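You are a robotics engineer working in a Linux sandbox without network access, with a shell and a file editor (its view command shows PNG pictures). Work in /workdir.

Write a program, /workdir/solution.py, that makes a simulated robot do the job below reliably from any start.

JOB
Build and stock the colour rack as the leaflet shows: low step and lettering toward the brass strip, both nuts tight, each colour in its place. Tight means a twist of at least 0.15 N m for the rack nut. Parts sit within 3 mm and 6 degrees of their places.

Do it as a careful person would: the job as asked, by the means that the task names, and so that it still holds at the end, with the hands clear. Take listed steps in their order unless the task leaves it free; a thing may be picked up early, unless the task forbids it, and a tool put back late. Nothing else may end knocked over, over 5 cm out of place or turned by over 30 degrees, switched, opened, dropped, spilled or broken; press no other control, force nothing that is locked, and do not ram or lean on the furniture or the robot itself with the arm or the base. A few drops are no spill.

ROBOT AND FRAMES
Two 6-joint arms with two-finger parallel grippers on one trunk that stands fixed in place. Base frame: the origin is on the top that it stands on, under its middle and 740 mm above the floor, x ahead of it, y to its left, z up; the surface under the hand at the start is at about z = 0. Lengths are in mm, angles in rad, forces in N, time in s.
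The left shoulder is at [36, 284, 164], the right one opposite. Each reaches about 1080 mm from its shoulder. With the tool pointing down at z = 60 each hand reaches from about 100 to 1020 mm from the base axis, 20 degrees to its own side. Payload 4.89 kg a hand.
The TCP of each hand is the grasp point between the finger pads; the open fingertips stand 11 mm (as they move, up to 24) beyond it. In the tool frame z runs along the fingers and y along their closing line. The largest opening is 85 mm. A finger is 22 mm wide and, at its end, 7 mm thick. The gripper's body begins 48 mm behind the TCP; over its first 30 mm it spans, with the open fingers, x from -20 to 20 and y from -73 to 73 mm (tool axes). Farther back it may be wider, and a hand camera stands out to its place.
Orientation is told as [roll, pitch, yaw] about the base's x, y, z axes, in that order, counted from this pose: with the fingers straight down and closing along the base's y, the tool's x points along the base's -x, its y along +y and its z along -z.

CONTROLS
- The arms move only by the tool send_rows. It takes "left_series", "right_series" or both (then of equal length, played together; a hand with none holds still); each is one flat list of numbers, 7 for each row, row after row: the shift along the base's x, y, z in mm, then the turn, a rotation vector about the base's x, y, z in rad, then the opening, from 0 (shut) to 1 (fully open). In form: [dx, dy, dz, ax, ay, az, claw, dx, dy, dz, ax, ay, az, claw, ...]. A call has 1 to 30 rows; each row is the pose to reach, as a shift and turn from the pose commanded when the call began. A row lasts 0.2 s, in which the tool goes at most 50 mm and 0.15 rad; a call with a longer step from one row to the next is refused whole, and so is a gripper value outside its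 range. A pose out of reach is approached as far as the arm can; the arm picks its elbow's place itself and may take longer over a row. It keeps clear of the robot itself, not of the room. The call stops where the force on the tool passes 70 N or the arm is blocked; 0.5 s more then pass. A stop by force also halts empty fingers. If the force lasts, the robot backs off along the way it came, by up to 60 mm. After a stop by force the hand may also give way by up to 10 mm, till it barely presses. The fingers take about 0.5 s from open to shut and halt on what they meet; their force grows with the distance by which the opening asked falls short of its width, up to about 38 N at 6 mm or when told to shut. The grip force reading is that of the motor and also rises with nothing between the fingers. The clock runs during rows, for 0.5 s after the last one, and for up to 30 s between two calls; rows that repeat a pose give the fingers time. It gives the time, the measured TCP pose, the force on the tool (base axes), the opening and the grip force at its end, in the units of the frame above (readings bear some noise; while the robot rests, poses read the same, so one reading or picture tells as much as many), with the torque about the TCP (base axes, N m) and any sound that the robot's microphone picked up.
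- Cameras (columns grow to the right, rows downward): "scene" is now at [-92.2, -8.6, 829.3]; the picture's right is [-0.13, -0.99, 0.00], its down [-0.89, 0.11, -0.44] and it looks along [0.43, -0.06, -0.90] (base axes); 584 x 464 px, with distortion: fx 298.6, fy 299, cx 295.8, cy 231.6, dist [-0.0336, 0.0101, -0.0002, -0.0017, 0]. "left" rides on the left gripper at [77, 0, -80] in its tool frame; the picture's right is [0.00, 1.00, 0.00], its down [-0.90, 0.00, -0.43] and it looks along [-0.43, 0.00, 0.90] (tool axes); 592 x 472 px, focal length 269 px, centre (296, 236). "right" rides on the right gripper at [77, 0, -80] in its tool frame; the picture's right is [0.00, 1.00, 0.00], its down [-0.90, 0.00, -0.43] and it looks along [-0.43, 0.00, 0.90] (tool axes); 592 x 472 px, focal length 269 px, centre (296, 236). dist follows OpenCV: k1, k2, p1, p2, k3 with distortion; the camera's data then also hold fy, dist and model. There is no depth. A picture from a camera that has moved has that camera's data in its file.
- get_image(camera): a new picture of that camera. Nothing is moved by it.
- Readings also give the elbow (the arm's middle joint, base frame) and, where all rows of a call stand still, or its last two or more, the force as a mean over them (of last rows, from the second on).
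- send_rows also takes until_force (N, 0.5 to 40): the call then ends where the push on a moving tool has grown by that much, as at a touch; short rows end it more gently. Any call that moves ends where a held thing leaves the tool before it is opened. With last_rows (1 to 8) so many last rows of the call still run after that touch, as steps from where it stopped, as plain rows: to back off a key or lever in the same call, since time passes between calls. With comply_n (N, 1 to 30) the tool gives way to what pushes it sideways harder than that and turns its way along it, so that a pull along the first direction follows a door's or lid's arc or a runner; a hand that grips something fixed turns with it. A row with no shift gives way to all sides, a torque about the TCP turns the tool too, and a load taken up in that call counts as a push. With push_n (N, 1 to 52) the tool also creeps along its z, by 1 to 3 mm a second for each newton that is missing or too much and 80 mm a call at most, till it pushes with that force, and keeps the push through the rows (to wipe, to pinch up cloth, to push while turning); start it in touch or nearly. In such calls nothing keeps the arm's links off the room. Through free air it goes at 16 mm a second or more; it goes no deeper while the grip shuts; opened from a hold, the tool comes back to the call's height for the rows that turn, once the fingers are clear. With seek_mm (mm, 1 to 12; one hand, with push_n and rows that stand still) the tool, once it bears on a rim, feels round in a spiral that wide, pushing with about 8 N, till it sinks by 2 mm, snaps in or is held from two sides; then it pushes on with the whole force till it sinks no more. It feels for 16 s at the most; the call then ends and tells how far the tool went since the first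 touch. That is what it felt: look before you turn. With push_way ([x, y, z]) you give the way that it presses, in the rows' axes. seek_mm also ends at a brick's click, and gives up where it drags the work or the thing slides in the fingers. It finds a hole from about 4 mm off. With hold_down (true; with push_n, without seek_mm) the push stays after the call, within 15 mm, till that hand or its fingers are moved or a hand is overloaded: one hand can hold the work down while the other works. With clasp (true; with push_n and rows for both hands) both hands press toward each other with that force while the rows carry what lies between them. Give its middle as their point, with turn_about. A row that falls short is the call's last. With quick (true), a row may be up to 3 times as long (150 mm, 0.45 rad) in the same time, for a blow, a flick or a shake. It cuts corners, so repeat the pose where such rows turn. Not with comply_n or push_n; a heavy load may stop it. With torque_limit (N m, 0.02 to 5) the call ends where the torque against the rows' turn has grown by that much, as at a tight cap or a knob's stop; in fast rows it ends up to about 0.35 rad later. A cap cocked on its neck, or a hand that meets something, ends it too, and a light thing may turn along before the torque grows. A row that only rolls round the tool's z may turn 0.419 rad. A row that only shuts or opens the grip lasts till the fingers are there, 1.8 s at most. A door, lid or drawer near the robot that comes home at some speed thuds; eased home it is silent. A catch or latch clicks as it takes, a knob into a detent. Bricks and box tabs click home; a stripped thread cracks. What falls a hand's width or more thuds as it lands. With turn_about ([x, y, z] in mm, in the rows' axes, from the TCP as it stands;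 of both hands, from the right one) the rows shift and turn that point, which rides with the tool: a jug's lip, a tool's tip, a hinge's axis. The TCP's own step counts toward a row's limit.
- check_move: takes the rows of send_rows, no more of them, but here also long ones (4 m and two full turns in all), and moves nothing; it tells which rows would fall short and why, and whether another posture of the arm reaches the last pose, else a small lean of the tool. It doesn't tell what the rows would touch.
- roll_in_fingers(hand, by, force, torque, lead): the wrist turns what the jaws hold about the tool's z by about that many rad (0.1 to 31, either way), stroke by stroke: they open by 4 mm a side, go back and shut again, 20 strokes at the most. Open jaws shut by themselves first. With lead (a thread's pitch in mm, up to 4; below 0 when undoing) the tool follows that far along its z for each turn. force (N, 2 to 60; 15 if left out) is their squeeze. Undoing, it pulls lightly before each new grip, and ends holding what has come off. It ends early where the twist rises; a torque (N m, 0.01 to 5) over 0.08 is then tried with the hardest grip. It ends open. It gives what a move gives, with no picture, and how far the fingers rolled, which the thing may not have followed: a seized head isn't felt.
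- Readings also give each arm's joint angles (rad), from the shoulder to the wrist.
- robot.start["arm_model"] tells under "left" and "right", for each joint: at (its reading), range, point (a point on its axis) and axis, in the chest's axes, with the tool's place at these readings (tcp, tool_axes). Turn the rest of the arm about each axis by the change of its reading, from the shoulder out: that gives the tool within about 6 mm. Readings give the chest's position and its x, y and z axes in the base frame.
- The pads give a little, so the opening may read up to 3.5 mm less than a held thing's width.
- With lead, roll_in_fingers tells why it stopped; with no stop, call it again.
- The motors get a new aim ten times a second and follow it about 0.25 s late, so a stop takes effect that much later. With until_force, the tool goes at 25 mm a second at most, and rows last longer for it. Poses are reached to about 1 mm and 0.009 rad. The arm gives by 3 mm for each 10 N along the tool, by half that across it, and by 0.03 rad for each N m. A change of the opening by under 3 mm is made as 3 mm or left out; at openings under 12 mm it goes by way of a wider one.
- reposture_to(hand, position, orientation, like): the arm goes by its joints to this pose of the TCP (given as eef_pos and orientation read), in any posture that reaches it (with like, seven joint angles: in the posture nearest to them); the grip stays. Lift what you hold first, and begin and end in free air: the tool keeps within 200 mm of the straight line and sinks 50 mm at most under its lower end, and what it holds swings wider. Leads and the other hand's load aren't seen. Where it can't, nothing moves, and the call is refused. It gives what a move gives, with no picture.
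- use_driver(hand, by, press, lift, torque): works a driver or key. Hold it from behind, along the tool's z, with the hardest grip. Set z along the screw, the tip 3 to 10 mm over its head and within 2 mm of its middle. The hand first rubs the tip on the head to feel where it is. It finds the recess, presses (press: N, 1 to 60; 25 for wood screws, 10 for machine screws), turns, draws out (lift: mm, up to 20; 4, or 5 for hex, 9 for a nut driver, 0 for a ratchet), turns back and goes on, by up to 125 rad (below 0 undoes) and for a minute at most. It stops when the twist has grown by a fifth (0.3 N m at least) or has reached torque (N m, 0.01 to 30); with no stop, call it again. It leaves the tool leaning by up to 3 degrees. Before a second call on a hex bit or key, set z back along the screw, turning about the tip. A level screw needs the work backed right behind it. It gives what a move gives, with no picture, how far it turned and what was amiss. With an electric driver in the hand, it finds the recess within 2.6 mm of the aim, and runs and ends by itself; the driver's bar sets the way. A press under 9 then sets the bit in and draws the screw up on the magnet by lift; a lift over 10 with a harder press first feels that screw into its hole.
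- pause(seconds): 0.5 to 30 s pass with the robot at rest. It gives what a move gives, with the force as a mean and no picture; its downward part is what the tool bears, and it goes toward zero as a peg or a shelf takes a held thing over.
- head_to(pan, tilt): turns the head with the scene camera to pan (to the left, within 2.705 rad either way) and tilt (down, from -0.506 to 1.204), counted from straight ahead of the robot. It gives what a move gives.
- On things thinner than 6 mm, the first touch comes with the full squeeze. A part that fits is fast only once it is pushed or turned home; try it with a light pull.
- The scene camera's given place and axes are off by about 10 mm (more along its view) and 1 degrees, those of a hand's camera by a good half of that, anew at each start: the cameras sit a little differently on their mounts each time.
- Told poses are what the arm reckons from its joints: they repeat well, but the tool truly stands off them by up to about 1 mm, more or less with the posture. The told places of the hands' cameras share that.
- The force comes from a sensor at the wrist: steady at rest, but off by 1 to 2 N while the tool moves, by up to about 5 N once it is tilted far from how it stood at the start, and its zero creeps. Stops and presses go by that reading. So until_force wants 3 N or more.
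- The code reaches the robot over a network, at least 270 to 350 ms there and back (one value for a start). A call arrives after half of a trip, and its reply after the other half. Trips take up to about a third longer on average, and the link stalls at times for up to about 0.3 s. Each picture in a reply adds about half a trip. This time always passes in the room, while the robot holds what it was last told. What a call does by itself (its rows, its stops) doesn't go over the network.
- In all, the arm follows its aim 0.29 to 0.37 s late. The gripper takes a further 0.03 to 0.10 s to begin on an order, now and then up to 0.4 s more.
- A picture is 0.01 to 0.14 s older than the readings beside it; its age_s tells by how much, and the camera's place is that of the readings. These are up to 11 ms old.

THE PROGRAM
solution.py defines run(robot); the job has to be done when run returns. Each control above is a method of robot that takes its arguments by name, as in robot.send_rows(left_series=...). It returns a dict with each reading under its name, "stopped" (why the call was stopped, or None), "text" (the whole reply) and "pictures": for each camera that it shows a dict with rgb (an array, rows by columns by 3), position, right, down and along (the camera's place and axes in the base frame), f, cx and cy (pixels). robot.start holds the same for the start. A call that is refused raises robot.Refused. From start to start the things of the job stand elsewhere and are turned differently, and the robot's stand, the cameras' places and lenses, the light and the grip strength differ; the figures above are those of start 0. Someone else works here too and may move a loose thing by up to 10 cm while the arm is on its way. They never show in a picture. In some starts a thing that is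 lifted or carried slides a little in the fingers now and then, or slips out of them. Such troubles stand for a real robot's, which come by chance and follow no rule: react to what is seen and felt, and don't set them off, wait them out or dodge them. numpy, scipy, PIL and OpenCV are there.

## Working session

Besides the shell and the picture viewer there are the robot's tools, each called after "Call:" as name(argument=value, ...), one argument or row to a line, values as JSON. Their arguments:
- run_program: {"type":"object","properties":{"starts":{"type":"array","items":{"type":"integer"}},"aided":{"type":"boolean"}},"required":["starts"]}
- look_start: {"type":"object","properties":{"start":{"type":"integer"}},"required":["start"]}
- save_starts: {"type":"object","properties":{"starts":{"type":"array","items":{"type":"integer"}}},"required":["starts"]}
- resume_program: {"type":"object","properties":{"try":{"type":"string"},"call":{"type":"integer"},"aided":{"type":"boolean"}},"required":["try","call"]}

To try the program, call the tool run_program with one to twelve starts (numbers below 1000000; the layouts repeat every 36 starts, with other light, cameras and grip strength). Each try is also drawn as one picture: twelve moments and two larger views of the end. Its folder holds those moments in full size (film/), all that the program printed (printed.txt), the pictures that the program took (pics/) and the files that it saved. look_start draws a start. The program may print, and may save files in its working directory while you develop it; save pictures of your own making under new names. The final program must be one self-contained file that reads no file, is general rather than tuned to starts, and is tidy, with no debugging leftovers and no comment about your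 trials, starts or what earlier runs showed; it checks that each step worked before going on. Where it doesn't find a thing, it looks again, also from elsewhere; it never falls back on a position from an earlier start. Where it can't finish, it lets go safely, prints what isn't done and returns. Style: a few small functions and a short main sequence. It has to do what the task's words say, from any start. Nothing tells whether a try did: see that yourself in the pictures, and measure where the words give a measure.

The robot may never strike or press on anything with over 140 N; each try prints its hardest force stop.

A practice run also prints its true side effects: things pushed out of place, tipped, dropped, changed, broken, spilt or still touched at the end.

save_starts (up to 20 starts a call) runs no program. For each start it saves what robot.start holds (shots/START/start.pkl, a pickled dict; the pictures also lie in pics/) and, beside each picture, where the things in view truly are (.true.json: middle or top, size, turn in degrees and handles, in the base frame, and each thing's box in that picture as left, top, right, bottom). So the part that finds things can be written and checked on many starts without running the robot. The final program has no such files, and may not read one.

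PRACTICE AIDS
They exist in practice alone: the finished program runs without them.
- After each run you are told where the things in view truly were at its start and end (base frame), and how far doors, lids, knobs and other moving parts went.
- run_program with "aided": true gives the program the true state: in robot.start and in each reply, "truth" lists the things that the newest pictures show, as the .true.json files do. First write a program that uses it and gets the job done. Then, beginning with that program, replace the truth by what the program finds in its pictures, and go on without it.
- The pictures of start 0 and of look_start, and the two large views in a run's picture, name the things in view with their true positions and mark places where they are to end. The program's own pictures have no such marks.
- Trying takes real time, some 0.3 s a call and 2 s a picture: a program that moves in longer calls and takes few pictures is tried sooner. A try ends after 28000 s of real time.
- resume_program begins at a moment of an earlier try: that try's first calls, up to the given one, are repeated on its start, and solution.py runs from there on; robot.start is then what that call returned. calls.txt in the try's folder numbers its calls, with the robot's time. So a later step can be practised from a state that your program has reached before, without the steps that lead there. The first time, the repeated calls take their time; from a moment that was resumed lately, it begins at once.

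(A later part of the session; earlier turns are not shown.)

```bash
cd /workdir && cat src/40_world.py
```

```text
# ---------------------------------------------------------------- what stands where

TABLE, TABLE_SPAN = frame(300, -150), (350, 690)


def face_forward(views, pose):
    """The board's pose with the lettering on its -y face, as the view that sees a face best tells it."""
    def squareness(view):
        eye = apply(inv(pose), view.camera[:3, 3]) - (0, 0, 114)
        return view.shows(apply(pose, [(0, 0, 114)])) * abs(eye[1]) / (eye @ eye)

    view = max(views, key=squareness)
    side = np.sign(apply(inv(pose), view.camera[:3, 3])[1])
    band, plain = (sample(view.cue('light'), view.project(apply(pose, skin([((-90, 90), (2 * side,) * 2, zs)], 2.)))[None])
                   for zs in ((109, 119), (75, 85)))
    lettered = np.nanpercentile(band, 85) > 1.4 * np.nanpercentile(plain, 85)
    return pose if lettered == (side < 0) else pose @ frame(yaw=np.pi)


@dataclass(eq=False)
class Part:
    kind: Kind
    place: np.ndarray = None    # its pose in the finished rack
    supports: Sequence = ()     # the parts that it then rests on
    pose: np.ndarray = None     # where it was last seen
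    home: np.ndarray = None     # where it last stood loose
    installed: bool = False
    tried: list = field(default_factory=list)   # the poses of the hand that have reached for it


class World:
    """The parts, in the leaflet's order, and the fixed things round them."""

    def __init__(self):
        self.plinth = Part(PLINTH, np.eye(4), installed=True)
        self.sides = [Part(SIDE, frame(4, y, 2), [self.plinth]) for y in (SIDE_Y, -SIDE_Y)]
        self.shelves = [Part(SHELF, frame(x, 0, z, yaw=np.pi / 2), self.sides) for x, z in STEPS]
        self.nuts = [Part(NUT, frame(STEPS[2][0], side.place[1, 3], 105), [side]) for side in self.sides]
        self.board = Part(BOARD, frame(74.6, 0, 75, yaw=-np.pi / 2), self.sides)
        self.stock = []
        self.fixed = skin(MAST, 10.)

    @property
    def parts(self):
        return self.sides + self.shelves + self.nuts + [self.board] + self.stock

    @property
    def known(self):
        return [part for part in [self.plinth] + self.parts if part.pose is not None]

    @property
    def rack(self):
        return [part for part in self.known if part.installed]

    def obstacles(self, but=None):
        parts = [apply(part.pose, part.kind.points) for part in self.known if part is not but]
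        stands = [apply(part.home, part.kind.stand_points) for part in self.parts if part.home is not None]
        return np.vstack([self.fixed] + parts + stands)

    def target(self, part):
        """The pose in which a part sits on its supports as they now stand."""
        nominal = self.plinth.pose @ part.place
        contacts = np.array([part.place[:3, 3]] * len(part.supports))
        if len(contacts) == 2:
            contacts[:, 1] = SIDE_Y, -SIDE_Y
        shifts = np.array([apply(inv(self.plinth.pose) @ support.pose @ inv(support.place), point) - point
                           for support, point in zip(part.supports, contacts)])
        turn = (shifts[-1, 0] - shifts[0, 0]) / (2 * SIDE_Y)
        return frame(*self.plinth.pose[:3, :2] @ shifts.mean(0)[:2]) @ nominal @ frame(yaw=turn)

    def shape(self, parts, about):
        """The edges of several parts in one frame, without those that other parts hide."""
        poses = {part: inv(about) @ part.pose for part in parts}
        screens = [(part, part.pose, part.kind.boxes) for part in self.known] + [
            (None, part.home, part.kind.stand) for part in self.parts if part.home is not None]
        screens = [(part, inv(pose) @ about, boxes) for part, pose, boxes in screens if gap(pose, about) < 350]

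        def edges(eye):
            groups = []
            for part in parts:
                own = moved_edges(part.kind.shape(apply(inv(poses[part]), eye)), poses[part])
                points = np.vstack([group[1] for group in own])
                hidden = np.zeros(len(points), bool)
                for other, into, boxes in screens:
                    for box in boxes if other is not part else ():
                        hidden |= hidden_by(box, apply(into, eye), apply(into, points))
                shown = np.split(~hidden, np.cumsum([len(group[1]) for group in own]))
                groups += [(group[0], *(values[keep] for values in group[1:]))
                           for group, keep in zip(own, shown) if keep.any()]
            return groups
        return edges

    def fit(self, views, parts, slack, about=None, reaches=(6, 3, 2)):
        """Move parts as one until their edges match the pictures. Gives the share of edges that then agree."""
        about = parts[0].pose if about is None else about
        shape = self.shape(parts, about)
        fitted = refine(views, shape, about, slack, reaches)
        for part in parts:
            part.pose = fitted @ inv(about) @ part.pose
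        return agreement(views, shape, fitted)

    def fit_rack(self, views):
        """Fit the rack as it stands so far. Gives the share of its edges that agree."""
        before, rack = self.plinth.pose, self.rack
        agree = self.fit(views, [part for part in rack if not part.kind.round], (3, 3, 1, 0, 0, .02), level(before))
        for part in rack:
            if part.kind.round:
                part.pose = self.plinth.pose @ inv(before) @ part.pose
        return agree

    def fit_loose(self, views, part, reaches=(6, 3, 2)):
        """Fit a part that stands on the table or in its stand."""
        slack = (5, 5, 0, .03 * (part.kind is BOARD), 0, .1 * (not part.kind.round))
        return self.fit(views, [part], slack, reaches=reaches)

    def find(self, views, part, around=TABLE, span=TABLE_SPAN, least=.05):
        """Search pictures for a loose part, anywhere but where the others are. Gives whether it was found."""
        kind, last, found = part.kind, (part.pose, part.home), []
        others = [other for other in self.known if other is not part and other.kind is not PLINTH]
        for pose, score in Map(views, frame(*around[:2, 3], kind.rest), span, 4.).search(kind.probes, kind.turns, 8):
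            middle = apply(pose, [(0, 0, kind.top / 2)])
            near = sorted((view for view in views if view.shows(middle)), key=lambda view: view.distance(middle))
            if near and score > .1 and all(clearance(o.kind.boxes, o.pose, middle) > 9 for o in others):
                part.pose = part.home = pose
                found.append((score * self.fit_loose(near[:4], part, (5, 2)), part.pose))
        score, pose = max(found, key=lambda item: item[0], default=(0, None))
        part.pose, part.home = last
        if score > least:
            part.pose = part.home = face_forward(views, pose) if kind is BOARD else pose
        return score > least

    def read_leaflet(self, views):
        """Find the leaflet behind the plinth and read from its plan which colour goes where."""
        probes = [('ink', DISCS.reshape(-1, 3), DISCS.reshape(-1, 3) + (0, way * 9.55, 0)) for way in (-1, 1)]
        (leaflet, _), = Map(views, self.plinth.pose @ frame(160), (70, 150), 2.).search(probes, np.arange(-.3, .31, .1))
        leaflet = refine(views, plan_edges, leaflet, (3, 3, 0, 0, 0, .1), (4, 2))
        if agreement(views, plan_edges, leaflet) < .85:
            return False
        self.fixed = np.vstack([self.fixed, apply(leaflet, skin(BACKDROP, 14.))])
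        for shelf, kinds, discs in reversed(list(zip(self.shelves, ROWS, DISCS))):
            spots = apply(leaflet, discs[:, None] + apply(LEAN, ring(4.2, 0, 12)))
            rgb = np.nanmedian(np.hstack([sample(view.rgb, view.project(spots)) for view in views]), 1)
            fits = np.array([likeness(rgb[None], colour)[0] for colour in kinds])
            for kind, column in zip(kinds.values(), linear_sum_assignment(-fits)[1]):
                self.stock.append(Part(kind, shelf.place @ frame(POCKETS[column], 0, 5, yaw=-np.pi / 2), [shelf]))
        return True
```

```bash
cd /workdir && cat src/50_arm.py
```

```text
# ---------------------------------------------------------------- moving

WRIST_HEIGHT, WRIST_OFFSET = 242., 134.
FOOT = np.vstack([ring(76, z) for z in range(0, 240, 15)])
SHOULDER = skin([((-62, 62), (0, 205), (100, 230))], 15.)


class Arm:
    """One arm with its hand and camera. `pose` is where the hand is, `aim` where it was last told to be."""

    def __init__(self, robot, name):
        self.robot, self.name, self.side = robot, name, 1 if name == 'left' else -1
        self.base = np.add(robot.start['arm_model'][name]['point'][0], robot.start['chest position'])[:2]
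        self.mount_error, self.frame_error, self.bias = np.eye(4), np.eye(4), np.zeros(3)
        self.reply, self.claw = robot.start, 1.
        self.aim = self.pose
        self.load = self.hold = None    # the part that it holds, and how
        self.grip = None                # that part's pose in the hand's frame

    @property
    def pose(self):
        position = self.reply[self.name + '_eef_pos'] + self.bias
        return self.frame_error @ frame(*position, *self.reply[self.name + '_orientation'])

    @property
    def opening(self):
        return self.reply[self.name + '_opening']

    @property
    def gripping(self):
        """Whether the fingers stand as far apart as their hold needs."""
        return -min(4, .6 * self.hold.width) < self.opening - self.hold.width < 3

    @property
    def parking(self):
        return self.from_polar(self.side * 2.5, 380, 560, 0, 0, self.side * 2.)

    @property
    def parked(self):
        return gap(self.aim, self.parking) < 20

    def shift_frame(self, shift):
        self.frame_error, self.aim = shift @ self.frame_error, shift @ self.aim

    def look(self):
        view = View(self.robot.get_image(camera=self.name)['pictures'][self.name], self)
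        offset = view.hand[:3, 3] - self.pose[:3, 3]
        self.bias += inv(self.frame_error)[:3, :3] @ offset
        self.aim = frame(*offset) @ self.aim
        return view

    def series(self, poses):
        rows, turn = [], np.zeros(3)
        for pose in poses:
            short = Rotation.from_matrix(pose[:3, :3] @ self.aim[:3, :3].T).as_rotvec()
            turn = min((short, short - 2 * np.pi * unit(short)), key=lambda way: np.linalg.norm(way - turn))
            rows += [*(pose[:3, 3] - self.aim[:3, 3]), *turn, self.claw]
        return {self.name + '_series': [float(value) for value in rows]}

    def can(self, *legs):
        """Whether the arm gets through these lists of poses without meeting the robot."""
        poses = [pose for leg in legs for pose in leg[::-(len(leg) * len(legs) // 28 + 1)][::-1]]
        try:
            return 'every row is in reach' in self.robot.check_move(**self.series(poses))['text']
        except self.robot.Refused:
            return False

    def send(self, poses, **options):
        """Run through closely spaced poses. Gives the reason if the robot stopped early."""
        for first in range(0, len(poses), 30):
            part = poses[first:first + 30]
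            self.reply = self.robot.send_rows(**self.series(part), **options)
            error = coords(inv(part[-1]) @ self.pose)
            on_course = abs(error[:3]).max() < 1.5 and abs(error[3:]).max() < .015 and not self.reply['stopped']
            self.aim = part[-1] @ frame(*error / 2) if on_course else self.pose
            if self.reply['stopped']:
                return self.reply['stopped']

    def follow(self, poses, **options):
        """Run through poses in free air."""
        stopped = self.send(poses + poses[-1:], **options)
        if stopped or np.linalg.norm(self.pose[:3, 3] - poses[-1][:3, 3]) > 5:
            raise Trouble(f'the {self.name} hand did not arrive: {stopped or "out of reach"}')

    def go(self, goal, stride=42., **options):
        self.follow(line(self.aim, goal, stride), **options)

    def press(self, depth):
        """Aim that much deeper than where the hand is held up."""
        goal = raised(self.aim, -depth)
        if not self.send([goal] * 2):
            self.aim = goal

    def set_opening(self, width):
        self.claw = float(np.clip(width / 85, 0, 1))
        self.press(0)

    def polar(self, pose):
        """The wrist's bearing, distance and height from the arm's foot, then the hand's roll, pitch and yaw, the
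        yaw counted so that it lies within the last joint's range."""
        x, y, z = apply(pose, (0, 0, WRIST_HEIGHT)) - np.r_[self.base, 0]
        bearing, distance, (roll, pitch, yaw) = np.arctan2(y, x), np.hypot(x, y), coords(pose)[3:]
        facing = self.facing(bearing, distance)
        return np.array([bearing, distance, z, roll, pitch, facing + wrap(yaw - facing)])

    def facing(self, bearing, distance):
        """The way that the shoulder turns the arm."""
        return bearing + self.side * np.arcsin(min(1, WRIST_OFFSET / distance))

    def from_polar(self, bearing, distance, z, roll, pitch, yaw):
        x, y = self.base + distance * np.array([np.cos(bearing), np.sin(bearing)])
        return frame(x, y, z, roll, pitch, yaw) @ frame(z=-WRIST_HEIGHT)

    def shoulder(self, pose):
        """Points on the shoulder while the hand is at a pose."""
        return apply(frame(*self.base, yaw=self.facing(*self.polar(pose)[:2])), SHOULDER * (1, -self.side, 1))

    def strain(self, pose):
        """How awkward a pose is for the arm, from 0 (easy) on; over 1 it is out of reach."""
        bearing, distance, *_, yaw = self.polar(pose)
        return max(0, (330 - distance) / 125, (distance - 720) / 180, abs(yaw - self.facing(bearing, distance)) - 2)

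    def arc(self, start, goal, stride=42.):
        """Poses from one to another, nearly straight but keeping away from the arm's own foot."""
        a, b = self.polar(start), self.polar(goal)
        ends = [end[1] * np.exp(1j * end[0]) for end in (a, b)]
        for count in range(int(max(abs(b[YAW] - a[YAW]) / .14, gap(start, goal) / stride)) + 1, 300):
            steps = np.linspace(a, b, count + 1)
            steps[:, 1] = np.maximum(abs(np.linspace(*ends, count + 1)), min(a[1], b[1], 380))
            poses = [self.from_polar(*step) for step in steps]
            if all(np.linalg.norm(q[:3, 3] - p[:3, 3]) <= stride and np.trace(p[:3, :3].T @ q[:3, :3]) > 2.982
                   for p, q in zip(poses, poses[1:])):
                return poses[1:]

    def detours(self, start, goal):
        """Ways between two poses: the direct one first, then some that turn the hand farther from the foot."""
        yield self.arc(start, goal)
        a, b = self.polar(start), self.polar(goal)
        for distance in (450, 560):
            stops = [start] + [self.from_polar(end[0], distance, *end[2:]) for end in (a, b) if end[1] < distance]
            if len(stops) > 1:
                yield [pose for p, q in zip(stops, stops[1:] + [goal]) for pose in self.arc(p, q)]


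def sight(target, yaw, tilt, distance):
    """The hand's pose from which its camera sees a point in the free part of its picture, along a ray that
    heads toward yaw and is tilted from the vertical."""
    ray = frame(*target, pitch=-tilt, yaw=yaw)
    return ray @ frame(z=distance, pitch=.16) @ frame(*-MOUNT[:3, 3])
```

```bash
cd /workdir && cat src/60_job.py
```

```text
# ---------------------------------------------------------------- the job

SURVEY = [((170, -320), -2.2, .45), ((150, 100), -1.57, .15), ((500, 330), 0, .3), ((320, 540), 0, 0)]
CALIBRATION = [(0, 1.3, .25, 320), (50, 0, .1, 260), (0, 0, .65, 260), (-50, 0, .1, 260), (0, -1.3, .25, 320)]
SPREAD, RELEASE = 11., 7.   # how much wider than a part the fingers open to take it and to let it go
TWIST, THREAD = .22, .8     # the nuts' torque in N m, and their pitch


class Job:
    def __init__(self, robot):
        self.robot, self.world = robot, World()
        self.arms = [Arm(robot, name) for name in ('right', 'left')]

    # -- getting about

    @property
    def busy(self):
        return max(self.arms, key=lambda arm: gap(arm.aim, arm.parking))

    def other(self, arm):
        return self.arms[arm is self.arms[0]]

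    def room(self, arm, poses, opening, part=None, grip=None):
        """The least room round a hand at these poses, and round the part if it is carried."""
        points, other = self.world.obstacles(but=part), self.other(arm)
        robot = np.vstack([FOOT + (*arm.base, 0), FOOT + (*other.base, 0), other.shoulder(other.aim)])
        least = min(clearance(hand_boxes(opening), pose, points) for pose in poses)
        if grip is None:
            return least
        return min(least, *(clearance(part.kind.boxes, pose @ grip, np.vstack([points, robot, arm.shoulder(pose)]))
                            for pose in poses))

    def route(self, arm, goal, lowest=0.):
        """The lowest way to a pose that keeps clear of everything, or None."""
        start, tries = arm.aim, 0
        for height in np.arange(max(start[2, 3], goal[2, 3], lowest), 460, 30):
            a, b = (raised(pose, height - pose[2, 3]) for pose in (start, goal))
            for way in arm.detours(a, b):
                needed = min(18, self.room(arm, [a, b], arm.opening, arm.load, arm.grip) - 1)
                if needed > 3 and self.room(arm, way, arm.opening, arm.load, arm.grip) >= needed:
                    legs = line(start, a), way, line(b, goal)
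                    if arm.can(*legs):
                        return sum(legs, [])
                    tries += 1
            if tries > 5:
                break

    def travel(self, arm, goal, lowest=0.):
        poses = self.route(arm, goal, lowest)
        if poses is None:
            raise Trouble(f'the {arm.name} hand has no free way')
        arm.follow(poses)

    def park(self, arm):
        if not arm.parked:
            self.travel(arm, arm.parking)

    def look_from(self, arm, poses, lowest=0.):
        """Views from those of the poses that the arm can get to."""
        for pose in poses:
            way = self.room(arm, [pose], arm.opening, arm.load, arm.grip) > 15 and self.route(arm, pose, lowest)
            if way:
                arm.follow(way)
                yield arm.look()

    # -- finding things

    def overlook(self, arm):
        poses = [sight((x, y * arm.side, 0), yaw * arm.side, tilt, 430) for (x, y), yaw, tilt in SURVEY]
        return [view.hide_hand() for view in self.look_from(arm, poses, 300)]

    def find_plinth(self, arm):
        for view in self.look_from(arm, [sight((400, y, 0), 0, .2, 430) for y in (-80, -330, 170)], 300):
            pose = spot_plinth(view, frame(400, view.camera[1, 3]), (280, 400), .5)
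            if agreement([view], plinth_edges, pose) > .6:
                return level(pose)
        raise Trouble('the plinth was not found')

    def calibrate(self, arm):
        """Fit the arm's camera, and the arm itself, to the plinth. Gives the views taken."""
        plinth = self.world.plinth
        for _ in range(2):
            seen = self.find_plinth(arm)
            poses = [sight(apply(seen, (0, y * arm.side, 18)), heading(seen) + yaw * arm.side, tilt, distance)
                     for y, yaw, tilt, distance in CALIBRATION]
            views = list(self.look_from(arm, poses[:1], 300)) + list(self.look_from(arm, poses[1:]))
            seen = calibrate(arm, views, seen)
            if len(views) > 2 and agreement(views, plinth_edges, seen) > .6:
                if plinth.pose is not None and gap(plinth.pose, seen) < 6:
                    arm.shift_frame(level(plinth.pose) @ inv(level(seen)))
                plinth.pose = arm.frame_error @ seen
                return [view.hide_hand() for view in views]
        raise Trouble(f'the {arm.name} camera could not be calibrated')

    def read_leaflet(self, arm):
        rack, views = self.world.plinth.pose, []
        poses = [sight(apply(rack, (150, y, 40)), heading(rack), .75, 280) for y in (-10, 60, -90, 140)]
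        for view in self.look_from(arm, poses):
            views.append(view.hide_hand())
            if len(views) > 1 and self.world.read_leaflet(views):
                return views
        raise Trouble('the leaflet could not be read')

    def survey(self):
        views = []
        for arm in self.arms:
            self.park(self.other(arm))
            views += self.calibrate(arm)
            if not self.world.stock:
                views += self.read_leaflet(arm)
            views += self.overlook(arm)
        for part in sorted(self.world.parts, key=lambda part: part.kind is NUT):
            self.world.find(views, part)

    def look_for(self, part):
        """Find a part again: round its last place first, then all over the table."""
        views, arm = [], self.busy
        self.park(self.other(arm))
        arm.claw = 1.
        if part.pose is not None:
            spot = (*part.pose[:2, 3], 20)
            ahead = np.arctan2(*(spot[:2] - arm.base)[::-1])
            for view in self.look_from(arm, [sight(spot, ahead + turn, .4, 330) for turn in (0, 1.1, -1.1)]):
                views.append(view.hide_hand())
                if len(views) > 1 and self.world.find(views, part, part.pose, (190, 190), .12):
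                    return
        for arm in (arm, self.other(arm)):
            self.park(self.other(arm))
            views += self.overlook(arm)
            if self.world.find(views, part):
                return
        part.pose = None
        raise Trouble('it was not found')

    # -- taking a part

    def stances(self, arm, part, pose, hold, spread, squareness):
        """The turns about its axis at which a part at a pose can be so held, each after its cost, cheapest first."""
        found = []
        for turn in part.kind.symmetry:
            hand = pose @ frame(yaw=turn) @ hold.pose
            room = arm.strain(hand) < 1 and self.room(arm, [hand, raised(hand, 25)], hold.width + spread, part)
            if room > 1.5:
                twist = abs(wrap(heading(hand) - heading(self.world.plinth.pose)))
                again = sum(np.allclose(hand[:3, :3], old[:3, :3], atol=.3) and gap(hand, old) < 9 for old in part.tried)
                found.append((arm.strain(hand) + 3 / room + squareness * twist + 2 * again, turn))
        return sorted(found)

    def options(self, part):
        """The ways to fill a part's place: cost, arm, which of the like parts, hold, and its turns as it is
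        taken and as it is placed. Of like parts, those that crowd the rack come first."""
        world = self.world
        alike = [loose for loose in world.known if loose.kind is part.kind and not loose.installed]
        for arm, hold in product(self.arms, part.kind.holds):
            placings = self.stances(arm, part, world.target(part), hold, RELEASE, 1 if part.kind.round else .15)[:2]
            for loose in alike if placings else ():
                takings = self.stances(arm, loose, loose.pose, hold, SPREAD, .15)[:5]
                extra = hold.cost + .4 * arm.parked + (part.kind is SHELF) * gap(loose.pose, world.plinth.pose) / 25
                for (taking, spin), (placing, turn) in product(takings, placings):
                    yield extra + taking + placing, arm, loose, hold, spin, turn

    def plan(self, part):
        """Bring a hand over the part in the best way that is in reach. Gives the arm and the part's turn in the
        rack."""
        for _, arm, loose, hold, spin, turn in sorted(self.options(part), key=lambda option: option[0])[:80]:
            grasp = loose.pose @ frame(yaw=spin) @ hold.pose
            goal = self.world.target(part) @ frame(yaw=turn) @ hold.pose
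            over = raised(grasp, part.kind.top - hold.tips + 80)
            self.park(self.other(arm))
            way = arm.can(arm.arc(arm.aim, over), [raised(grasp, -4), over], arm.arc(over, raised(goal, 120)),
                          [goal]) and self.route(arm, over)
            if way:
                part.pose, loose.pose, loose.home, loose.tried, part.tried = (
                    loose.pose, part.pose, part.home, part.tried, loose.tried)
                part.pose = part.home = part.pose @ frame(yaw=spin)
                part.tried.append(grasp)
                arm.hold, arm.claw = hold, (hold.width + SPREAD) / 85
                arm.follow(way)
                return arm, turn
        raise Trouble('it is out of reach')

    def home_in(self, arm, part, reaches, slack):
        """Correct a loose part's pose from close by."""
        expected = part.pose
        agree = self.world.fit_loose([arm.look().hide_hand()], part, reaches)
        if agree < .4 / len(part.tried) ** .5 or gap(part.pose, expected) > slack:
            part.pose = expected
            raise Trouble('it is not where it was seen')

    def pick(self, arm, part):
        """Come down on a part and grip it."""
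        hold, clear = arm.hold, part.kind.top - arm.hold.tips
        self.home_in(arm, part, (9, 4, 2), 8)
        arm.go(raised(part.pose @ hold.pose, clear + 10))
        self.home_in(arm, part, (4, 2), 4)
        arm.go(raised(part.pose @ hold.pose, clear + 4))
        arm.go(part.pose @ hold.pose, 5., until_force=6)
        if not part.kind.stand:
            self.home_in(arm, part, (6, 3, 2), 2.5)
        arm.set_opening(hold.width - 9)
        if not arm.gripping:
            raise Trouble(f'the fingers closed to {arm.opening:.0f} mm')
        arm.load, arm.grip, part.home = part, inv(hold.pose), part.pose

    def lift(self, arm, part):
        """Raise a gripped part, edging away from anything that it would brush on its way up."""
        def room(shift):
            column = [frame(*shift * min(z / 24, 1)) @ raised(arm.aim, z) for z in (8, 16, 24, 50, 90, 130, 170)]
            return min(self.room(arm, column, arm.opening, part, arm.grip), 8) - shift.any()

        arm.go(raised(arm.aim, 26 if part.kind.stand else 8), 8.)
        for shift in sorted(np.vstack([np.zeros(3), ring(20, 0, 8)]), key=room, reverse=True):
            way = line(arm.aim, frame(*shift) @ raised(arm.aim, 24), 10.)
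            if not shift.any() or arm.can(way):
                return arm.follow(way)

    # -- putting it in

    def witness(self, arm):
        """A view of a held part from its side by the other hand, brought into line with the rack."""
        other = self.other(arm)
        middle = apply(arm.aim @ arm.grip, (0, 0, min(45, arm.load.kind.top / 2)))
        ahead = np.arctan2(*(middle[:2] - other.base)[::-1])
        yaws = [heading(arm.aim) + side + turn for side in (-np.pi / 2, np.pi / 2) for turn in (0, -.4, .4)]
        yaws.sort(key=lambda yaw: abs(wrap(yaw - ahead)) + 2 * abs(np.cos(yaw - heading(arm.aim))))
        poses = [sight(middle, yaw, tilt, distance) for tilt, distance in ((.9, 290), (.7, 330)) for yaw in yaws]
        other.claw = 1.
        for view in self.look_from(other, [pose for pose in poses if other.strain(pose) < 1]):
            self.park(other)
            view.hide_hand().hide_hand(arm)
            rack = level(self.world.plinth.pose)
            seen = refine([view], self.world.shape(self.world.rack, rack), rack, (1, 1, .3, 0, 0, .002), (4, 2))
            view.told = inv(other.frame_error) @ rack @ inv(seen) @ other.frame_error @ view.told
            return [view]
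        raise Trouble('the other hand cannot see it')

    def view_rack(self, arm):
        """Look at the whole rack from its front and note how it stands. Gives the view."""
        self.park(self.other(arm))
        rack = self.world.plinth.pose
        poses = [sight(apply(rack, (10, 0, 60)), heading(rack), tilt, distance)
                 for tilt, distance in ((.45, 290), (.3, 320), (.15, 350))]
        for view in self.look_from(arm, poses):
            if arm.load:
                arm.load.pose = view.hand @ arm.grip
            if self.world.fit_rack([view.hide_hand()]) > .5:
                return [view]
        raise Trouble('the rack is not where it was seen')

    def measure(self, arm, part):
        """See where the rack stands and how the part sits in the fingers. The other hand looks too if the part is
        a plate or has slid."""
        world, kind = self.world, part.kind
        view = arm.look().hide_hand()
        part.pose = expected = view.hand @ arm.grip
        if kind is not SHELF and world.fit_rack([view]) < .3:
            raise Trouble('the rack is not where it was seen')
        if part in world.stock:
            world.fit([view], part.supports, (.5, .5, 0, 0, 0, 0), reaches=(2, 2))
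        slack = (3, .3, 0, 0, 0, 0) if kind.round else (3, .3, 2, .004, .03, .004)
        held = 0 if kind.stand else world.fit([view], [part], slack, view.hand, (12, 6, 3, 2))
        if held < .6 or kind.round and gap(part.pose, expected) > 1.2:
            part.pose = expected
            views = self.witness(arm) + [view] * (not kind.stand)
            held = world.fit(views, [part], (5, 0, 5, 0, .06, 0), view.hand, (12, 6, 3, 2))
        if held < .3:
            raise Trouble('it is not seen in the fingers')
        arm.grip = inv(view.hand) @ part.pose

    @staticmethod
    def align(arm, target, height):
        """Hold the part square over a pose. Gives the hand's pose that has the part there."""
        goal = target @ inv(arm.grip)
        for _ in range(4):
            error = abs(coords(inv(goal) @ arm.pose)[3:]).max()
            if error < (.02 if arm.load.kind.round else .0035):
                break
            if error < .015:
                arm.go(raised(goal, height) @ frame(yaw=.025))
            arm.go(raised(goal, height))
        hand = arm.pose
        return frame(*target[:3, 3] - (hand @ arm.grip)[:3, 3] + hand[:3, 3] - arm.aim[:3, 3]) @ arm.aim

    @staticmethod
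    def lower(arm, goal):
        """Let the part down until it bears on something. Gives how far it then is above its goal."""
        near = raised(goal, arm.load.kind.entry + 3.5)
        arm.go(near)
        arm.send(line(near, raised(goal, -2.5), 1.6), until_force=4)
        return arm.pose[2, 3] - goal[2, 3]

    def insert(self, arm, part, turn):
        """Bring a held part to its place and set it in, feeling for the way where it catches."""
        kind = part.kind
        height, seated = kind.entry + (14 if kind.round else 20), 7 if kind is NUT else 3
        aside = frame(y=-22 * np.sign(part.place[1, 3]) * (kind is SIDE))
        for _ in range(3):
            if kind is SHELF:
                self.view_rack(arm)
            self.travel(arm, raised(self.world.target(part) @ aside @ frame(yaw=turn) @ inv(arm.grip), height))
            self.measure(arm, part)
            goal = self.align(arm, self.world.target(part) @ frame(yaw=turn), height)
            if self.lower(arm, goal) > seated and arm.gripping:
                arm.send([arm.aim] * 3, push_n=10, seek_mm=4, push_way=[0, 0, -1])
            if not arm.gripping:
                raise Trouble('it left the fingers')
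            if arm.pose[2, 3] - goal[2, 3] <= seated:
                return self.tighten(arm, goal) if kind is NUT else arm.press(2)
            arm.go(raised(arm.aim, height + goal[2, 3] - arm.aim[2, 3]), 10.)
        raise Trouble('it does not go in')

    def tighten(self, arm, goal):
        """Run a nut down its stud until it takes the torque."""
        for _ in range(7):
            arm.reply = self.robot.roll_in_fingers(hand=arm.name, by=25, force=20, torque=TWIST, lead=THREAD)
            arm.aim, arm.load, arm.grip = arm.pose, None, None
            if 'torque asked for' in (arm.reply['stopped'] or ''):
                return
            if arm.pose[2, 3] < goal[2, 3] - 1:
                arm.go(raised(arm.aim, goal[2, 3] + 1 - arm.pose[2, 3]))
        raise Trouble('it does not get tight')

    @staticmethod
    def release(arm, part):
        """Open the fingers and draw them up."""
        arm.load = arm.grip = None
        arm.set_opening(max(arm.hold.width + RELEASE, 14))
        arm.go(raised(arm.aim, part.kind.top - arm.hold.tips + 20), 15.)
        arm.hold = None

    def inspect(self, arm, part):
        """Check by sight that a part sits in its place, and note how the rack stands now."""
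        world, kind = self.world, part.kind
        part.pose = world.target(part)
        if kind.round:
            views = [arm.look().hide_hand()]
            world.fit_rack(views)
        else:
            arm.claw = 1.
            views = self.view_rack(arm)
        part.pose = world.target(part)
        agree = world.fit(views, [part], kind.play, reaches=(4, 2))
        middle = (0, 0, kind.top / 2)
        if agree < .35 or np.linalg.norm(apply(part.pose, middle) - apply(world.target(part), middle)) > 3:
            raise Trouble('it does not sit in its place')
        part.installed = True
        for built in () if kind.round else world.rack[1:]:
            if not built.kind.round:
                built.pose = world.plinth.pose @ level(inv(world.plinth.pose) @ built.pose, built.place[2, 3])
                world.fit(views, [built], (1, 1, 0, 0, 0, .01), reaches=(2, 2))

    # -- the whole

    def let_go(self, part):
        """Put back what a hand still holds, and draw the hand clear."""
        for arm in self.arms:
            if arm.load and arm.gripping:
                height = part.kind.entry + 20
                self.travel(arm, raised(part.home @ inv(arm.grip), height))
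                self.lower(arm, self.align(arm, part.home, height))
            if arm.load:
                part.pose = arm.pose @ arm.grip
            if arm.hold:
                self.release(arm, part)

    def install(self, part):
        """Take a part and put it in its place; when a step fails, find it again and start anew."""
        for attempt in range(5):
            try:
                if attempt or part.pose is None:
                    self.look_for(part)
                arm, turn = self.plan(part)
                self.pick(arm, part)
                self.lift(arm, part)
                self.insert(arm, part, turn)
                self.release(arm, part)
                return self.inspect(arm, part)
            except Trouble as error:
                trouble = error
                self.let_go(part)
        raise Trouble(f'the {part.kind.name} is not in the rack: {trouble}')


def run(robot):
    job = Job(robot)
    try:
        job.survey()
        for part in job.world.parts:
            job.install(part)
        for arm in job.arms:
            job.park(arm)
    except Trouble as trouble:
        print('Not done:', trouble)
```

```bash
cd /workdir && cat dev/trace.py dev/build.sh dev/lg.sh dev/off.py dev/fake.py dev/drops.py dev/dropsheet.py; ls dev runs; nproc; free -g
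```

```text
# ======== dev tracing (not part of the solution)
import functools, pickle, sys, os, time as _time
np.set_printoptions(precision=2, suppress=True, linewidth=200)
_S = {'n': 0, 'clock': 0}
def _log(*a): print('[%d %.0fs]' % (_S['n'], _S['clock']), *a, flush=True)
class _Robot:
    def __init__(s, r): s._r = r; s.start = r.start; s.Refused = r.Refused
    def __getattr__(s, name):
        def call(**k):
            _S['n'] += 1
            rep = getattr(s._r, name)(**k); _S['clock'] = rep.get('clock', _S['clock'])
            if rep.get('truth') and name == 'get_image': _S.setdefault('truth', {}).update({(t['name'], i): (_S['n'], t['centre'], t['yaw'], t['tilt']) for t in rep['truth'] for i in [[u for u in rep['truth'] if u['name'] == t['name']].index(t)]}); pickle.dump(rep['truth'], open('truth%04d.pkl' % _S['n'], 'wb'))
            opts = {a: b for a, b in k.items() if 'series' not in a}
            if name == 'check_move':
                if 'every row is in reach' not in rep['text']: _log('   no:', rep['text'][:110].replace('\n', ' '))
            elif name != 'get_image':
                t = rep['text']; extra = [x for x in rep if x not in s.start and x not in ('stopped', 'text', 'pictures') and not x.startswith(('left_', 'right_')) and 'joints allow' not in x and 'stopped in' not in x]
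                h = k.get('hand') or ('left' if 'left_series' in k else 'right')
                if rep['stopped'] or 'seek_mm' in k or name != 'send_rows' or extra:
                    _log('  ', name, opts, 'z %.1f' % rep[h + '_eef_pos'][2], 'F', rep[h + '_wrist_force'], 'open', rep[h + '_opening'], (rep['stopped'] or '')[:90 if 'until_force' in k else 400], {x: rep[x] for x in extra},
                         ' | '.join(l for l in t.split('\n') if not l.startswith(('left_', 'right_', 'clock', 'chest', 'head')) and 'joints allow' not in l)[:500] if name != 'send_rows' or 'seek_mm' in k else '')
            return rep
        return call
def _wrap(cls, name, before=None, after=None):
    f = getattr(cls, name)
    @functools.wraps(f)
    def g(self, *a, **k):
        m = before(self, *a, **k) if before else None
        try: r = f(self, *a, **k)
        except Trouble as t:
            if not hasattr(t, 'told'): t.told = 1; _log('!!', name, t)
            raise
        if after: after(self, m, r, *a, **k)
        return r
    setattr(cls, name, g)
def _fit_after(w, before, r, views, parts, slack, about=None, reaches=None):
    caller = sys._getframe(2).f_code.co_name
    if caller == 'fit_loose' and sys._getframe(3).f_code.co_name == 'find': return
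    d = coords(inv(before) @ parts[0].pose)
    _log('   fit', caller, parts[0].kind.name, views[0].arm.name, 'agree %.2f' % r, d[:3], (d[3:] * 1000).round())
    ref = parts[0].pose; im = _draw(views[0], w.shape(parts, ref), ref)
    cv2.imwrite('f%04d_%s_%s.jpg' % (_S['n'], caller, parts[0].kind.name.split()[-1]), im, [1, 88])
def _draw(view, shape, pose):
    im = np.clip(view.rgb * 150, 0, 255).astype(np.uint8)[:, :, ::-1].copy()
    im = cv2.resize(im, None, fx=2, fy=2, interpolation=cv2.INTER_CUBIC)
    m = match(view, shape, pose, 2); px = view.project(apply(pose, m[0])); e = misfit(view, m, pose)
    for p, ok, er in zip(px, m[3], e):
        cv2.circle(im, tuple(np.round(((p + .5) * 2 - .5) * 16).astype(int)), 22, (0, 255, 0) if ok and abs(er) < 1 else (0, 0, 255), -1, cv2.LINE_AA, 4)
    return im[::-1, ::-1]
_wrap(World, 'fit', lambda w, views, parts, *a, **k: parts[0].pose, _fit_after)
_wrap(World, 'find', None, lambda w, m, r, views, part, *a: (not r or a) and _log('find', part.kind.name, r, part.pose is not None and coords(part.pose)))
_wrap(Job, 'survey', None, lambda j, m, r: _log('survey', *['%s(%d,%d)' % (p.kind.name.split()[0], *p.pose[:2, 3]) for p in j.world.known]))
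def _save(j, part):
    w = j.world; i = w.parts.index(part); _log('==== part', i, part.kind.name)
    st = {'fixed': w.fixed, 'poses': [(p.kind.name, p.place, p.pose, p.installed) for p in [w.plinth] + w.parts], 'homes': [p.home for p in w.parts], 'n': _S['n'],
          'arms': [{k: getattr(a, k) for k in ('mount_error', 'frame_error', 'bias', 'claw', 'aim')} for a in j.arms]}
    pickle.dump(st, open('state%02d.pkl' % i, 'wb'))
_wrap(Job, 'install', _save)
_wrap(Job, 'plan', None, lambda j, m, r, part: _log(' plan', r[0].name, 'hand', coords(part.pose @ r[0].hold.pose), 'w', r[0].hold.width, 'x %.0f' % r[0].hold.pose[0, 3], 'turn %.2f' % r[1]))
_wrap(Job, 'pick', None, lambda j, m, r, arm, *a: _log(' picked, opening', arm.opening, 'F', arm.reply[arm.name + '_wrist_force']))
_lower = Job.lower
def _low(arm, goal):
    r = _lower(arm, goal); _log(' lower: short %.1f' % r, 'F', arm.reply[arm.name + '_wrist_force']); return r
Job.lower = staticmethod(_low)
_wrap(Job, 'inspect', None, lambda j, m, r, arm, part: _log(' seated', coords(inv(j.world.plinth.pose @ part.place) @ part.pose) * [1, 1, 1, 100, 100, 100]))
def _sent(arm, m, r, poses, **k):
    e = arm.pose[:3, 3] - poses[-1][:3, 3]
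    if not r and np.linalg.norm(e) > 2 and not k: _log('   off course', arm.name, e, 'F', arm.reply[arm.name + '_wrist_force'], 'bias', arm.bias)
_wrap(Arm, 'send', None, _sent)
_wrap(Arm, 'look', lambda a: a.bias.copy(), lambda a, m, r: np.linalg.norm(a.bias - m) > 1 and _log('   bias jump', a.name, a.bias - m))
for _n in ('insert', 'look_for', 'measure', 'travel', 'lift', 'let_go'): _wrap(Job, _n)
_real_print = print
_OUT = open('log.txt', 'w')
def _log(*a): _real_print('[%d %.0fs]' % (_S['n'], _S['clock']), *a, file=_OUT, flush=True)
_run = run
RESUME = LAST = None
def run(robot):
    robot = _Robot(robot)
    if RESUME:
        st = pickle.loads(RESUME); _S['n'] = st['n']
        def survey(j):
            w = j.world; w.fixed = st['fixed']; kinds = {k.name: (k, s) for r, s in zip(ROWS, w.shelves) for k in r.values()}
            w.stock = [Part(kinds[n][0], pl, [kinds[n][1]]) for n, pl, _, _ in st['poses'][9:]]
            for p, (n, pl, pose, inst) in zip([w.plinth] + w.parts, st['poses']): p.pose, p.installed = pose, inst
            for a, d in zip(j.arms, st['arms']): a.__dict__.update(d)
            for p, h in zip(w.parts, st.get('homes', [])): p.home = h
        Job.survey = survey
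    inst = Job.install
    def install(j, part):
        if part.installed: return
        if LAST is not None and j.world.parts.index(part) > LAST: raise Trouble('dev stop')
        return inst(j, part)
    Job.install = install
    _run(robot)
#!/bin/bash
# dev/build.sh [LAST part index] [state pkl]   -> traced solution.py ; dev/build.sh final -> clean
cd /workdir
if [ "$1" = final ]; then cat src/*.py > solution.py; exit; fi
cat src/*.py dev/trace.py > solution.py
[ -n "$1" ] && [ "$1" != - ] && echo "LAST = $1" >> solution.py
[ -n "$2" ] && python3 -c "
import pickle,zlib,base64,numpy as np
st=pickle.load(open('$2','rb')); st['fixed']=st['fixed'].astype(np.float16).astype(np.float32); import sys; print('resume at call',st['n'],file=sys.stderr)
print('import zlib,base64; RESUME = zlib.decompress(base64.b64decode(%r))'%base64.b64encode(zlib.compress(pickle.dumps(st))))" >> solution.py
python3 -m py_compile solution.py
#!/bin/bash
# compact log view: dev/lg.sh RUNDIR [from-call] [to-call]
awk -v a=${2:-0} -v b=${3:-99999} '{n=substr($1,2)+0} n>=a && n<=b' $1/log.txt | grep -v "fit inspect\|   no: \|'until_force': 4} z" | sed -e 's/stopped in row [0-9]* ([a-z]* hand): //g; s/; the commanded pose is now the measured one//g; s/  */ /g; s/fit_loose //; s/{.hand.*0.8}//; s/{.push_n.*-1\]}/SEEK/' | cut -c1-${W:-150}
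import sys,glob,pickle,time,os
sys.path.insert(0,'/workdir/dev')
for _f in sorted(glob.glob('/workdir/src/*.py')): exec(compile(open(_f).read(),_f,'exec'))
from mont import mont
np.set_printoptions(precision=3,suppress=True,linewidth=160)
class FakeArm:
    def __init__(s,name='left'): s.name=name; s.opening=85; s.frame_error=np.eye(4); s.mount_error=np.eye(4); s.load=None
def LV(path,arm): return View(pickle.load(open(path,'rb')),arm)
def draw(view,items=(),scale=2,reach=2,crop=None):
    im=np.clip(view.rgb*140,0,255).astype(np.uint8)[:,:,::-1].copy()
    im[view.hidden>0]=im[view.hidden>0]//2+np.uint8([60,0,0])
    im=cv2.resize(im,None,fx=scale,fy=scale,interpolation=cv2.INTER_CUBIC); allp=[]
    for shape,pose in items:
        m=match(view,shape,pose,reach); px=view.project(apply(pose,m[0])); e=misfit(view,m,pose); allp.append(px)
        for p,ok,er in zip(px,m[3],e):
            cv2.circle(im,tuple(np.round(((p+.5)*scale-.5)*16).astype(int)),20,(0,255,0) if ok and abs(er)<1 else (0,0,255),-1,cv2.LINE_AA,4)
    if crop is not None and allp and len(np.vstack(allp)):
        a=np.vstack(allp); lo=np.maximum(a.min(0)-crop,0)*scale; hi=(a.max(0)+crop)*scale
        im=im[int(lo[1]):int(hi[1]),int(lo[0]):int(hi[0])]
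    return im[::-1,::-1].copy()
def ogrid(view,pose,a0,a1,b0,b1,res=.125,step=10,plane='xz',off=0):
    g=np.stack(np.meshgrid(np.arange(a0,a1,res),np.arange(b1,b0,-res)),-1)
    pts=np.insert(g,{'xz':1,'xy':2,'yz':0}[plane],off,axis=2)
    uv=np.float32(view.project(apply(pose,pts.reshape(-1,3))).reshape(g.shape))
    im=cv2.remap(np.clip(view.rgb*150,0,255).astype(np.uint8),uv[...,0],uv[...,1],cv2.INTER_CUBIC)[:,:,::-1].copy()
    for a in np.arange(np.ceil(a0/step)*step,a1,step):
        u=int(round((a-a0)/res)); cv2.putText(im,'%d'%a,(u-10,12),0,0.38,(0,255,255))
        for b in np.arange(np.ceil(b0/step)*step,b1,step):
            v=int(round((b1-b)/res)); cv2.drawMarker(im,(u,v),(0,255,0),0,5); cv2.putText(im,'%d'%b,(0,v+4),0,0.38,(0,255,255))
    return im
def survey(path):
    S=pickle.load(open(path,'rb')); arms={n:FakeArm(n) for n in('right','left')}
    V={k:View(p,arms[k.split('_')[0]]) for k,p in S.items() if '_' in k}
    cp=path.replace('survey.pkl','cal2.pkl')
    if not os.path.exists(cp):
        P=spot_plinth(V['right_E'],frame(400,-100),(280,450),.5); C={}
        for n in arms:
            W=[v for k,v in V.items() if k.startswith(n+'_c')]
            Q=calibrate(arms[n],W,P); C[n]=(arms[n].mount_error,Q,[round(agreement([w],plinth_edges,Q),2) for w in W])
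        pickle.dump(C,open(cp,'wb'))
    C=pickle.load(open(cp,'rb'))
    for n in arms: arms[n].mount_error=C[n][0]; arms[n].C=C[n]
    arms['left'].frame_error=C['right'][1]@inv(C['left'][1])
    for v in V.values(): v.hide_hand()
    T={}
    for k,t in S.get('truth',{}).items():
        for th in t: T.setdefault(th['name'],{})[tuple(th['centre'])]=th
    return V,C['right'][1],{k:list(v.values()) for k,v in T.items()}
SURVEYS=sorted(glob.glob('/workdir/runs/010_start*/survey.pkl'))
exec(open('/workdir/dev/off.py').read())
class FakeRobot:
    class Refused(Exception): pass
    def __init__(s): s.start=pickle.load(open('/workdir/shots/3/start.pkl','rb'))
    def check_move(s,**k): return {'text':'every row is in reach'}
def load_state(path):
    st=pickle.load(open(path,'rb')); j=Job(FakeRobot()); w=j.world; w.fixed=st['fixed']
    kinds={k.name:(k,s) for r,s in zip(ROWS,w.shelves) for k in r.values()}
    w.stock=[Part(kinds[n][0],pl,[kinds[n][1]]) for n,pl,_,_ in st['poses'][9:]]
    for p,(n,pl,pose,inst) in zip([w.plinth]+w.parts,st['poses']): p.pose,p.installed=pose,inst
    for a,d in zip(j.arms,st['arms']): a.__dict__.update(d)
    for p,h in zip(w.parts,st.get('homes',[])): p.home=h
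    return j
import json
def pic(j,path,opening=85.):
    d=json.load(open(path.replace('.png','.json'))); d['rgb']=cv2.imread(path)[:,:,::-1]
    arm=j.arms['left' in os.path.basename(path)]; v=View(d,arm); v.opening=opening; v.path=os.path.basename(path); return v
def survey_views(j,run):
    n=pickle.load(open(run+'/state00.pkl','rb'))['n']
    k=sum('get_image' in l and int(l.split()[0])<=n for l in open(run+'/calls.txt'))
    P=sorted((p for p in glob.glob(run+'/pics/*.png') if '/000_' not in p),key=lambda p:int(os.path.basename(p).split('_')[0]))[:k]
    return [pic(j,p).hide_hand() for p in P]
def picof(run,call):
    """path of the picture taken at a call number"""
    L=[l.split() for l in open(run+'/calls.txt')]; L=[int(l[0]) for l in L if l and l[0].isdigit() and 'get_image' in l]
    P=sorted((p for p in glob.glob(run+'/pics/*.png') if '/000_' not in p),key=lambda p:int(os.path.basename(p).split('_')[0]))
    return P[L.index(call)-len(L)]


# ---- dev: drop each part somewhere on its way and photograph how it lies
def _install(j, part):
    i = j.world.parts.index(part)
    if part.installed or i < FIRST: return
    if i > LAST: raise Trouble('dev stop')
    rng = np.random.default_rng(SEED + i)
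    try:
        arm, turn = j.plan(part); j.pick(arm, part); j.lift(arm, part)
        way = j.route(arm, raised(j.world.target(part) @ frame(yaw=turn) @ inv(arm.grip), part.kind.entry + 14))
        cut = int(rng.uniform(.1, 1) * len(way)) + 1
        way = way + way[-1:] * 3
        if cut > 24: arm.send(way[:cut - 24]); way = way[cut - 24:]; cut = 24
        rows = arm.series(way[:cut + 2]); key = arm.name + '_series'
        for k in (cut - 1, cut, cut + 1): rows[key][7 * k + 6] = (arm.hold.width + 14) / 85
        arm.reply = j.robot.send_rows(**rows); arm.aim = arm.pose
        drop = way[cut - 1] @ arm.grip; arm.load = arm.grip = arm.hold = None; arm.claw = 1.
        arm.go(raised(arm.aim, 60))
        spot = (*drop[:2, 3], 20); ahead = np.arctan2(*(spot[:2] - arm.base)[::-1]); calls = []; truth = None
        for view in j.look_from(arm, [sight(spot, ahead + t, .4, 330) for t in (0, 1.1, -1.1)], 250):
            calls.append(_S['n']); T = pickle.load(open('truth%04d.pkl' % _S['n'], 'rb'))
            w = part.kind.name.split()
            T = [t for t in T if w[0] in t['name'] and w[-1] in t['name'] and not any(o is not part and o.kind is part.kind and np.hypot(*(apply(o.pose, (0, 0, 10))[:2] - t['centre'][:2])) < 12 for o in j.world.known)]
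            if T: truth = min(T, key=lambda t: np.hypot(*(np.array(t['centre'][:2]) - spot[:2])))
        close = []
        if truth:
            part.pose = frame(*truth['centre']) @ frame(z=-part.kind.top / 2)
            for view in j.look_from(arm, [sight(truth['centre'], ahead + t, .25, 190 if part.kind.round else 260) for t in (-.8, .8)]): close.append(_S['n'])
        else: part.pose = None
        _log('DROP', part.kind.name, 'from', drop[:3, 3], 'cut', cut, len(way) - 3, '->', truth and (truth['centre'], truth['tilt'], truth['yaw']))
        pickle.dump(dict(i=i, drop=drop, calls=calls, close=close, truth=truth, poses=[p.pose for p in [j.world.plinth] + j.world.parts]), open('drop%02d.pkl' % i, 'wb'))
    except Trouble as t:
        _log('skip', t); j.let_go(part)
Job.install = _install
exec(open('dev/fake.py').read())
run=sys.argv[1]; j=load_state(sys.argv[2]); ims=[]
for f in sorted(glob.glob(run+'/drop*.pkl')):
    d=pickle.load(open(f,'rb'))
    for c in (d['close']+d['calls'])[:int(sys.argv[3])]:
        v=pic(j,picof(run,c)); im=cv2.imread(picof(run,c))
        if d['truth'] and c in d['close']:
            u=v.project(np.array(d['truth']['centre'])); r=int(max(d['truth']['size'])*.5/v.distance(np.array(d['truth']['centre']))*v.focal*1.25+22); im=cv2.getRectSubPix(im,(2*r,2*r),tuple(u))
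        im=cv2.resize(im[::-1,::-1],(220,220),interpolation=cv2.INTER_CUBIC); cv2.putText(im,'%d %s'%(d['i'],d['truth'] and d['truth']['tilt']),(2,12),0,.45,(0,255,255)); ims.append(im)
while len(ims)%6: ims.append(np.zeros((220,220,3),np.uint8))
cv2.imwrite('tmp/m.png',np.vstack([np.hstack(ims[i:i+6]) for i in range(0,len(ims),6)]))
dev:
ba.py
build.sh
crop.py
drops.py
dropsheet.py
e1.py
e2.py
e3.py
e4.py
e5.py
e6.py
fake.py
fit_round.py
fit_side.py
lg.sh
meas.py
mont.py
off.py
sub.py
trace.py
xlib.py

runs:
002_start1
004_start0
005_start0
006_start0
007_start0
008_start0
009_start2
009_start8
010_start1
010_start3
010_start4
010_start5
010_start6
010_start8
011_start3
012_start3
013_start1
013_start4
014_start4
015_start4
016_start4
017_start0
017_start1
017_start2
017_start5
017_start6
017_start7
018_start2
019_start7
020_start0
020_start1
021_start0
021_start1
022_start0
023_start1
024_start1
025_start0
025_start2
025_start4
025_start7
026_start2
027_start4
028_start4
029_start4
030_start4
2
               total        used        free      shared  buff/cache   available
Mem:               3           0           3           0           0           3
Swap:              0           0           0
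```

View /workdir/start0/pics/000_scene.png

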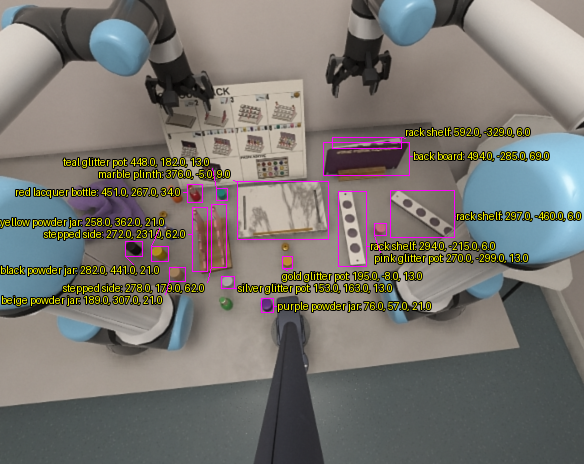

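```bash
cd /workdir && ls -t tmp | head -30; grep -l "def lathe" tmp/*.py dev/*.py 2>/dev/null; f=$(grep -l "def lathe" tmp/*.py dev/*.py 2>/dev/null | head -1); [ -n "$f" ] && cat $f; cat dev/crop.py dev/sub.py
```

```text
m.png
src_v2
rim.py
t3.py
t2.py
t1.py
src_v1
t.py
sides0.pkl
a.png
b.png
cal0.pkl
sc2.png
sc1.png
sc0.png
"""crop trace overlays round their dots: crop.py files... -> tmp/m.png"""
import cv2,sys,numpy as np
ims=[]
for f in sys.argv[1:]:
    im=cv2.imread(f); b,g,r=[im[...,k].astype(int) for k in range(3)]
    s=cv2.medianBlur(im,9).astype(int); d=im.astype(int)-s
    m=((d[...,1]-(d[...,0]+d[...,2])/2>55)|(d[...,2]-(d[...,0]+d[...,1])/2>55))
    ys,xs=np.nonzero(m)
    if len(xs)<3: ys,xs=np.array([400,600]),np.array([500,700])
    cy,cx=int(np.median(ys)),int(np.median(xs)); r=int(max(np.percentile(abs(xs-cx),80)*1.9,np.percentile(abs(ys-cy),80)*1.9,60))
    c=cv2.resize(cv2.getRectSubPix(im,(2*r,2*r),(cx,cy)),(330,330)); cv2.putText(c,f.split('start')[-1][:24],(2,12),0,.4,(0,255,255)); ims.append(c)
while len(ims)%4: ims.append(np.zeros((330,330,3),np.uint8))
cv2.imwrite('tmp/m.png',np.vstack([np.hstack(ims[i:i+4]) for i in range(0,len(ims),4)]))
def sub(f,a,b,n=1):
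    f='/workdir/'+f; s=open(f).read(); assert a in s,(f,a); open(f,'w').write(s.replace(a,b) if n==0 else s.replace(a,b,n))
```

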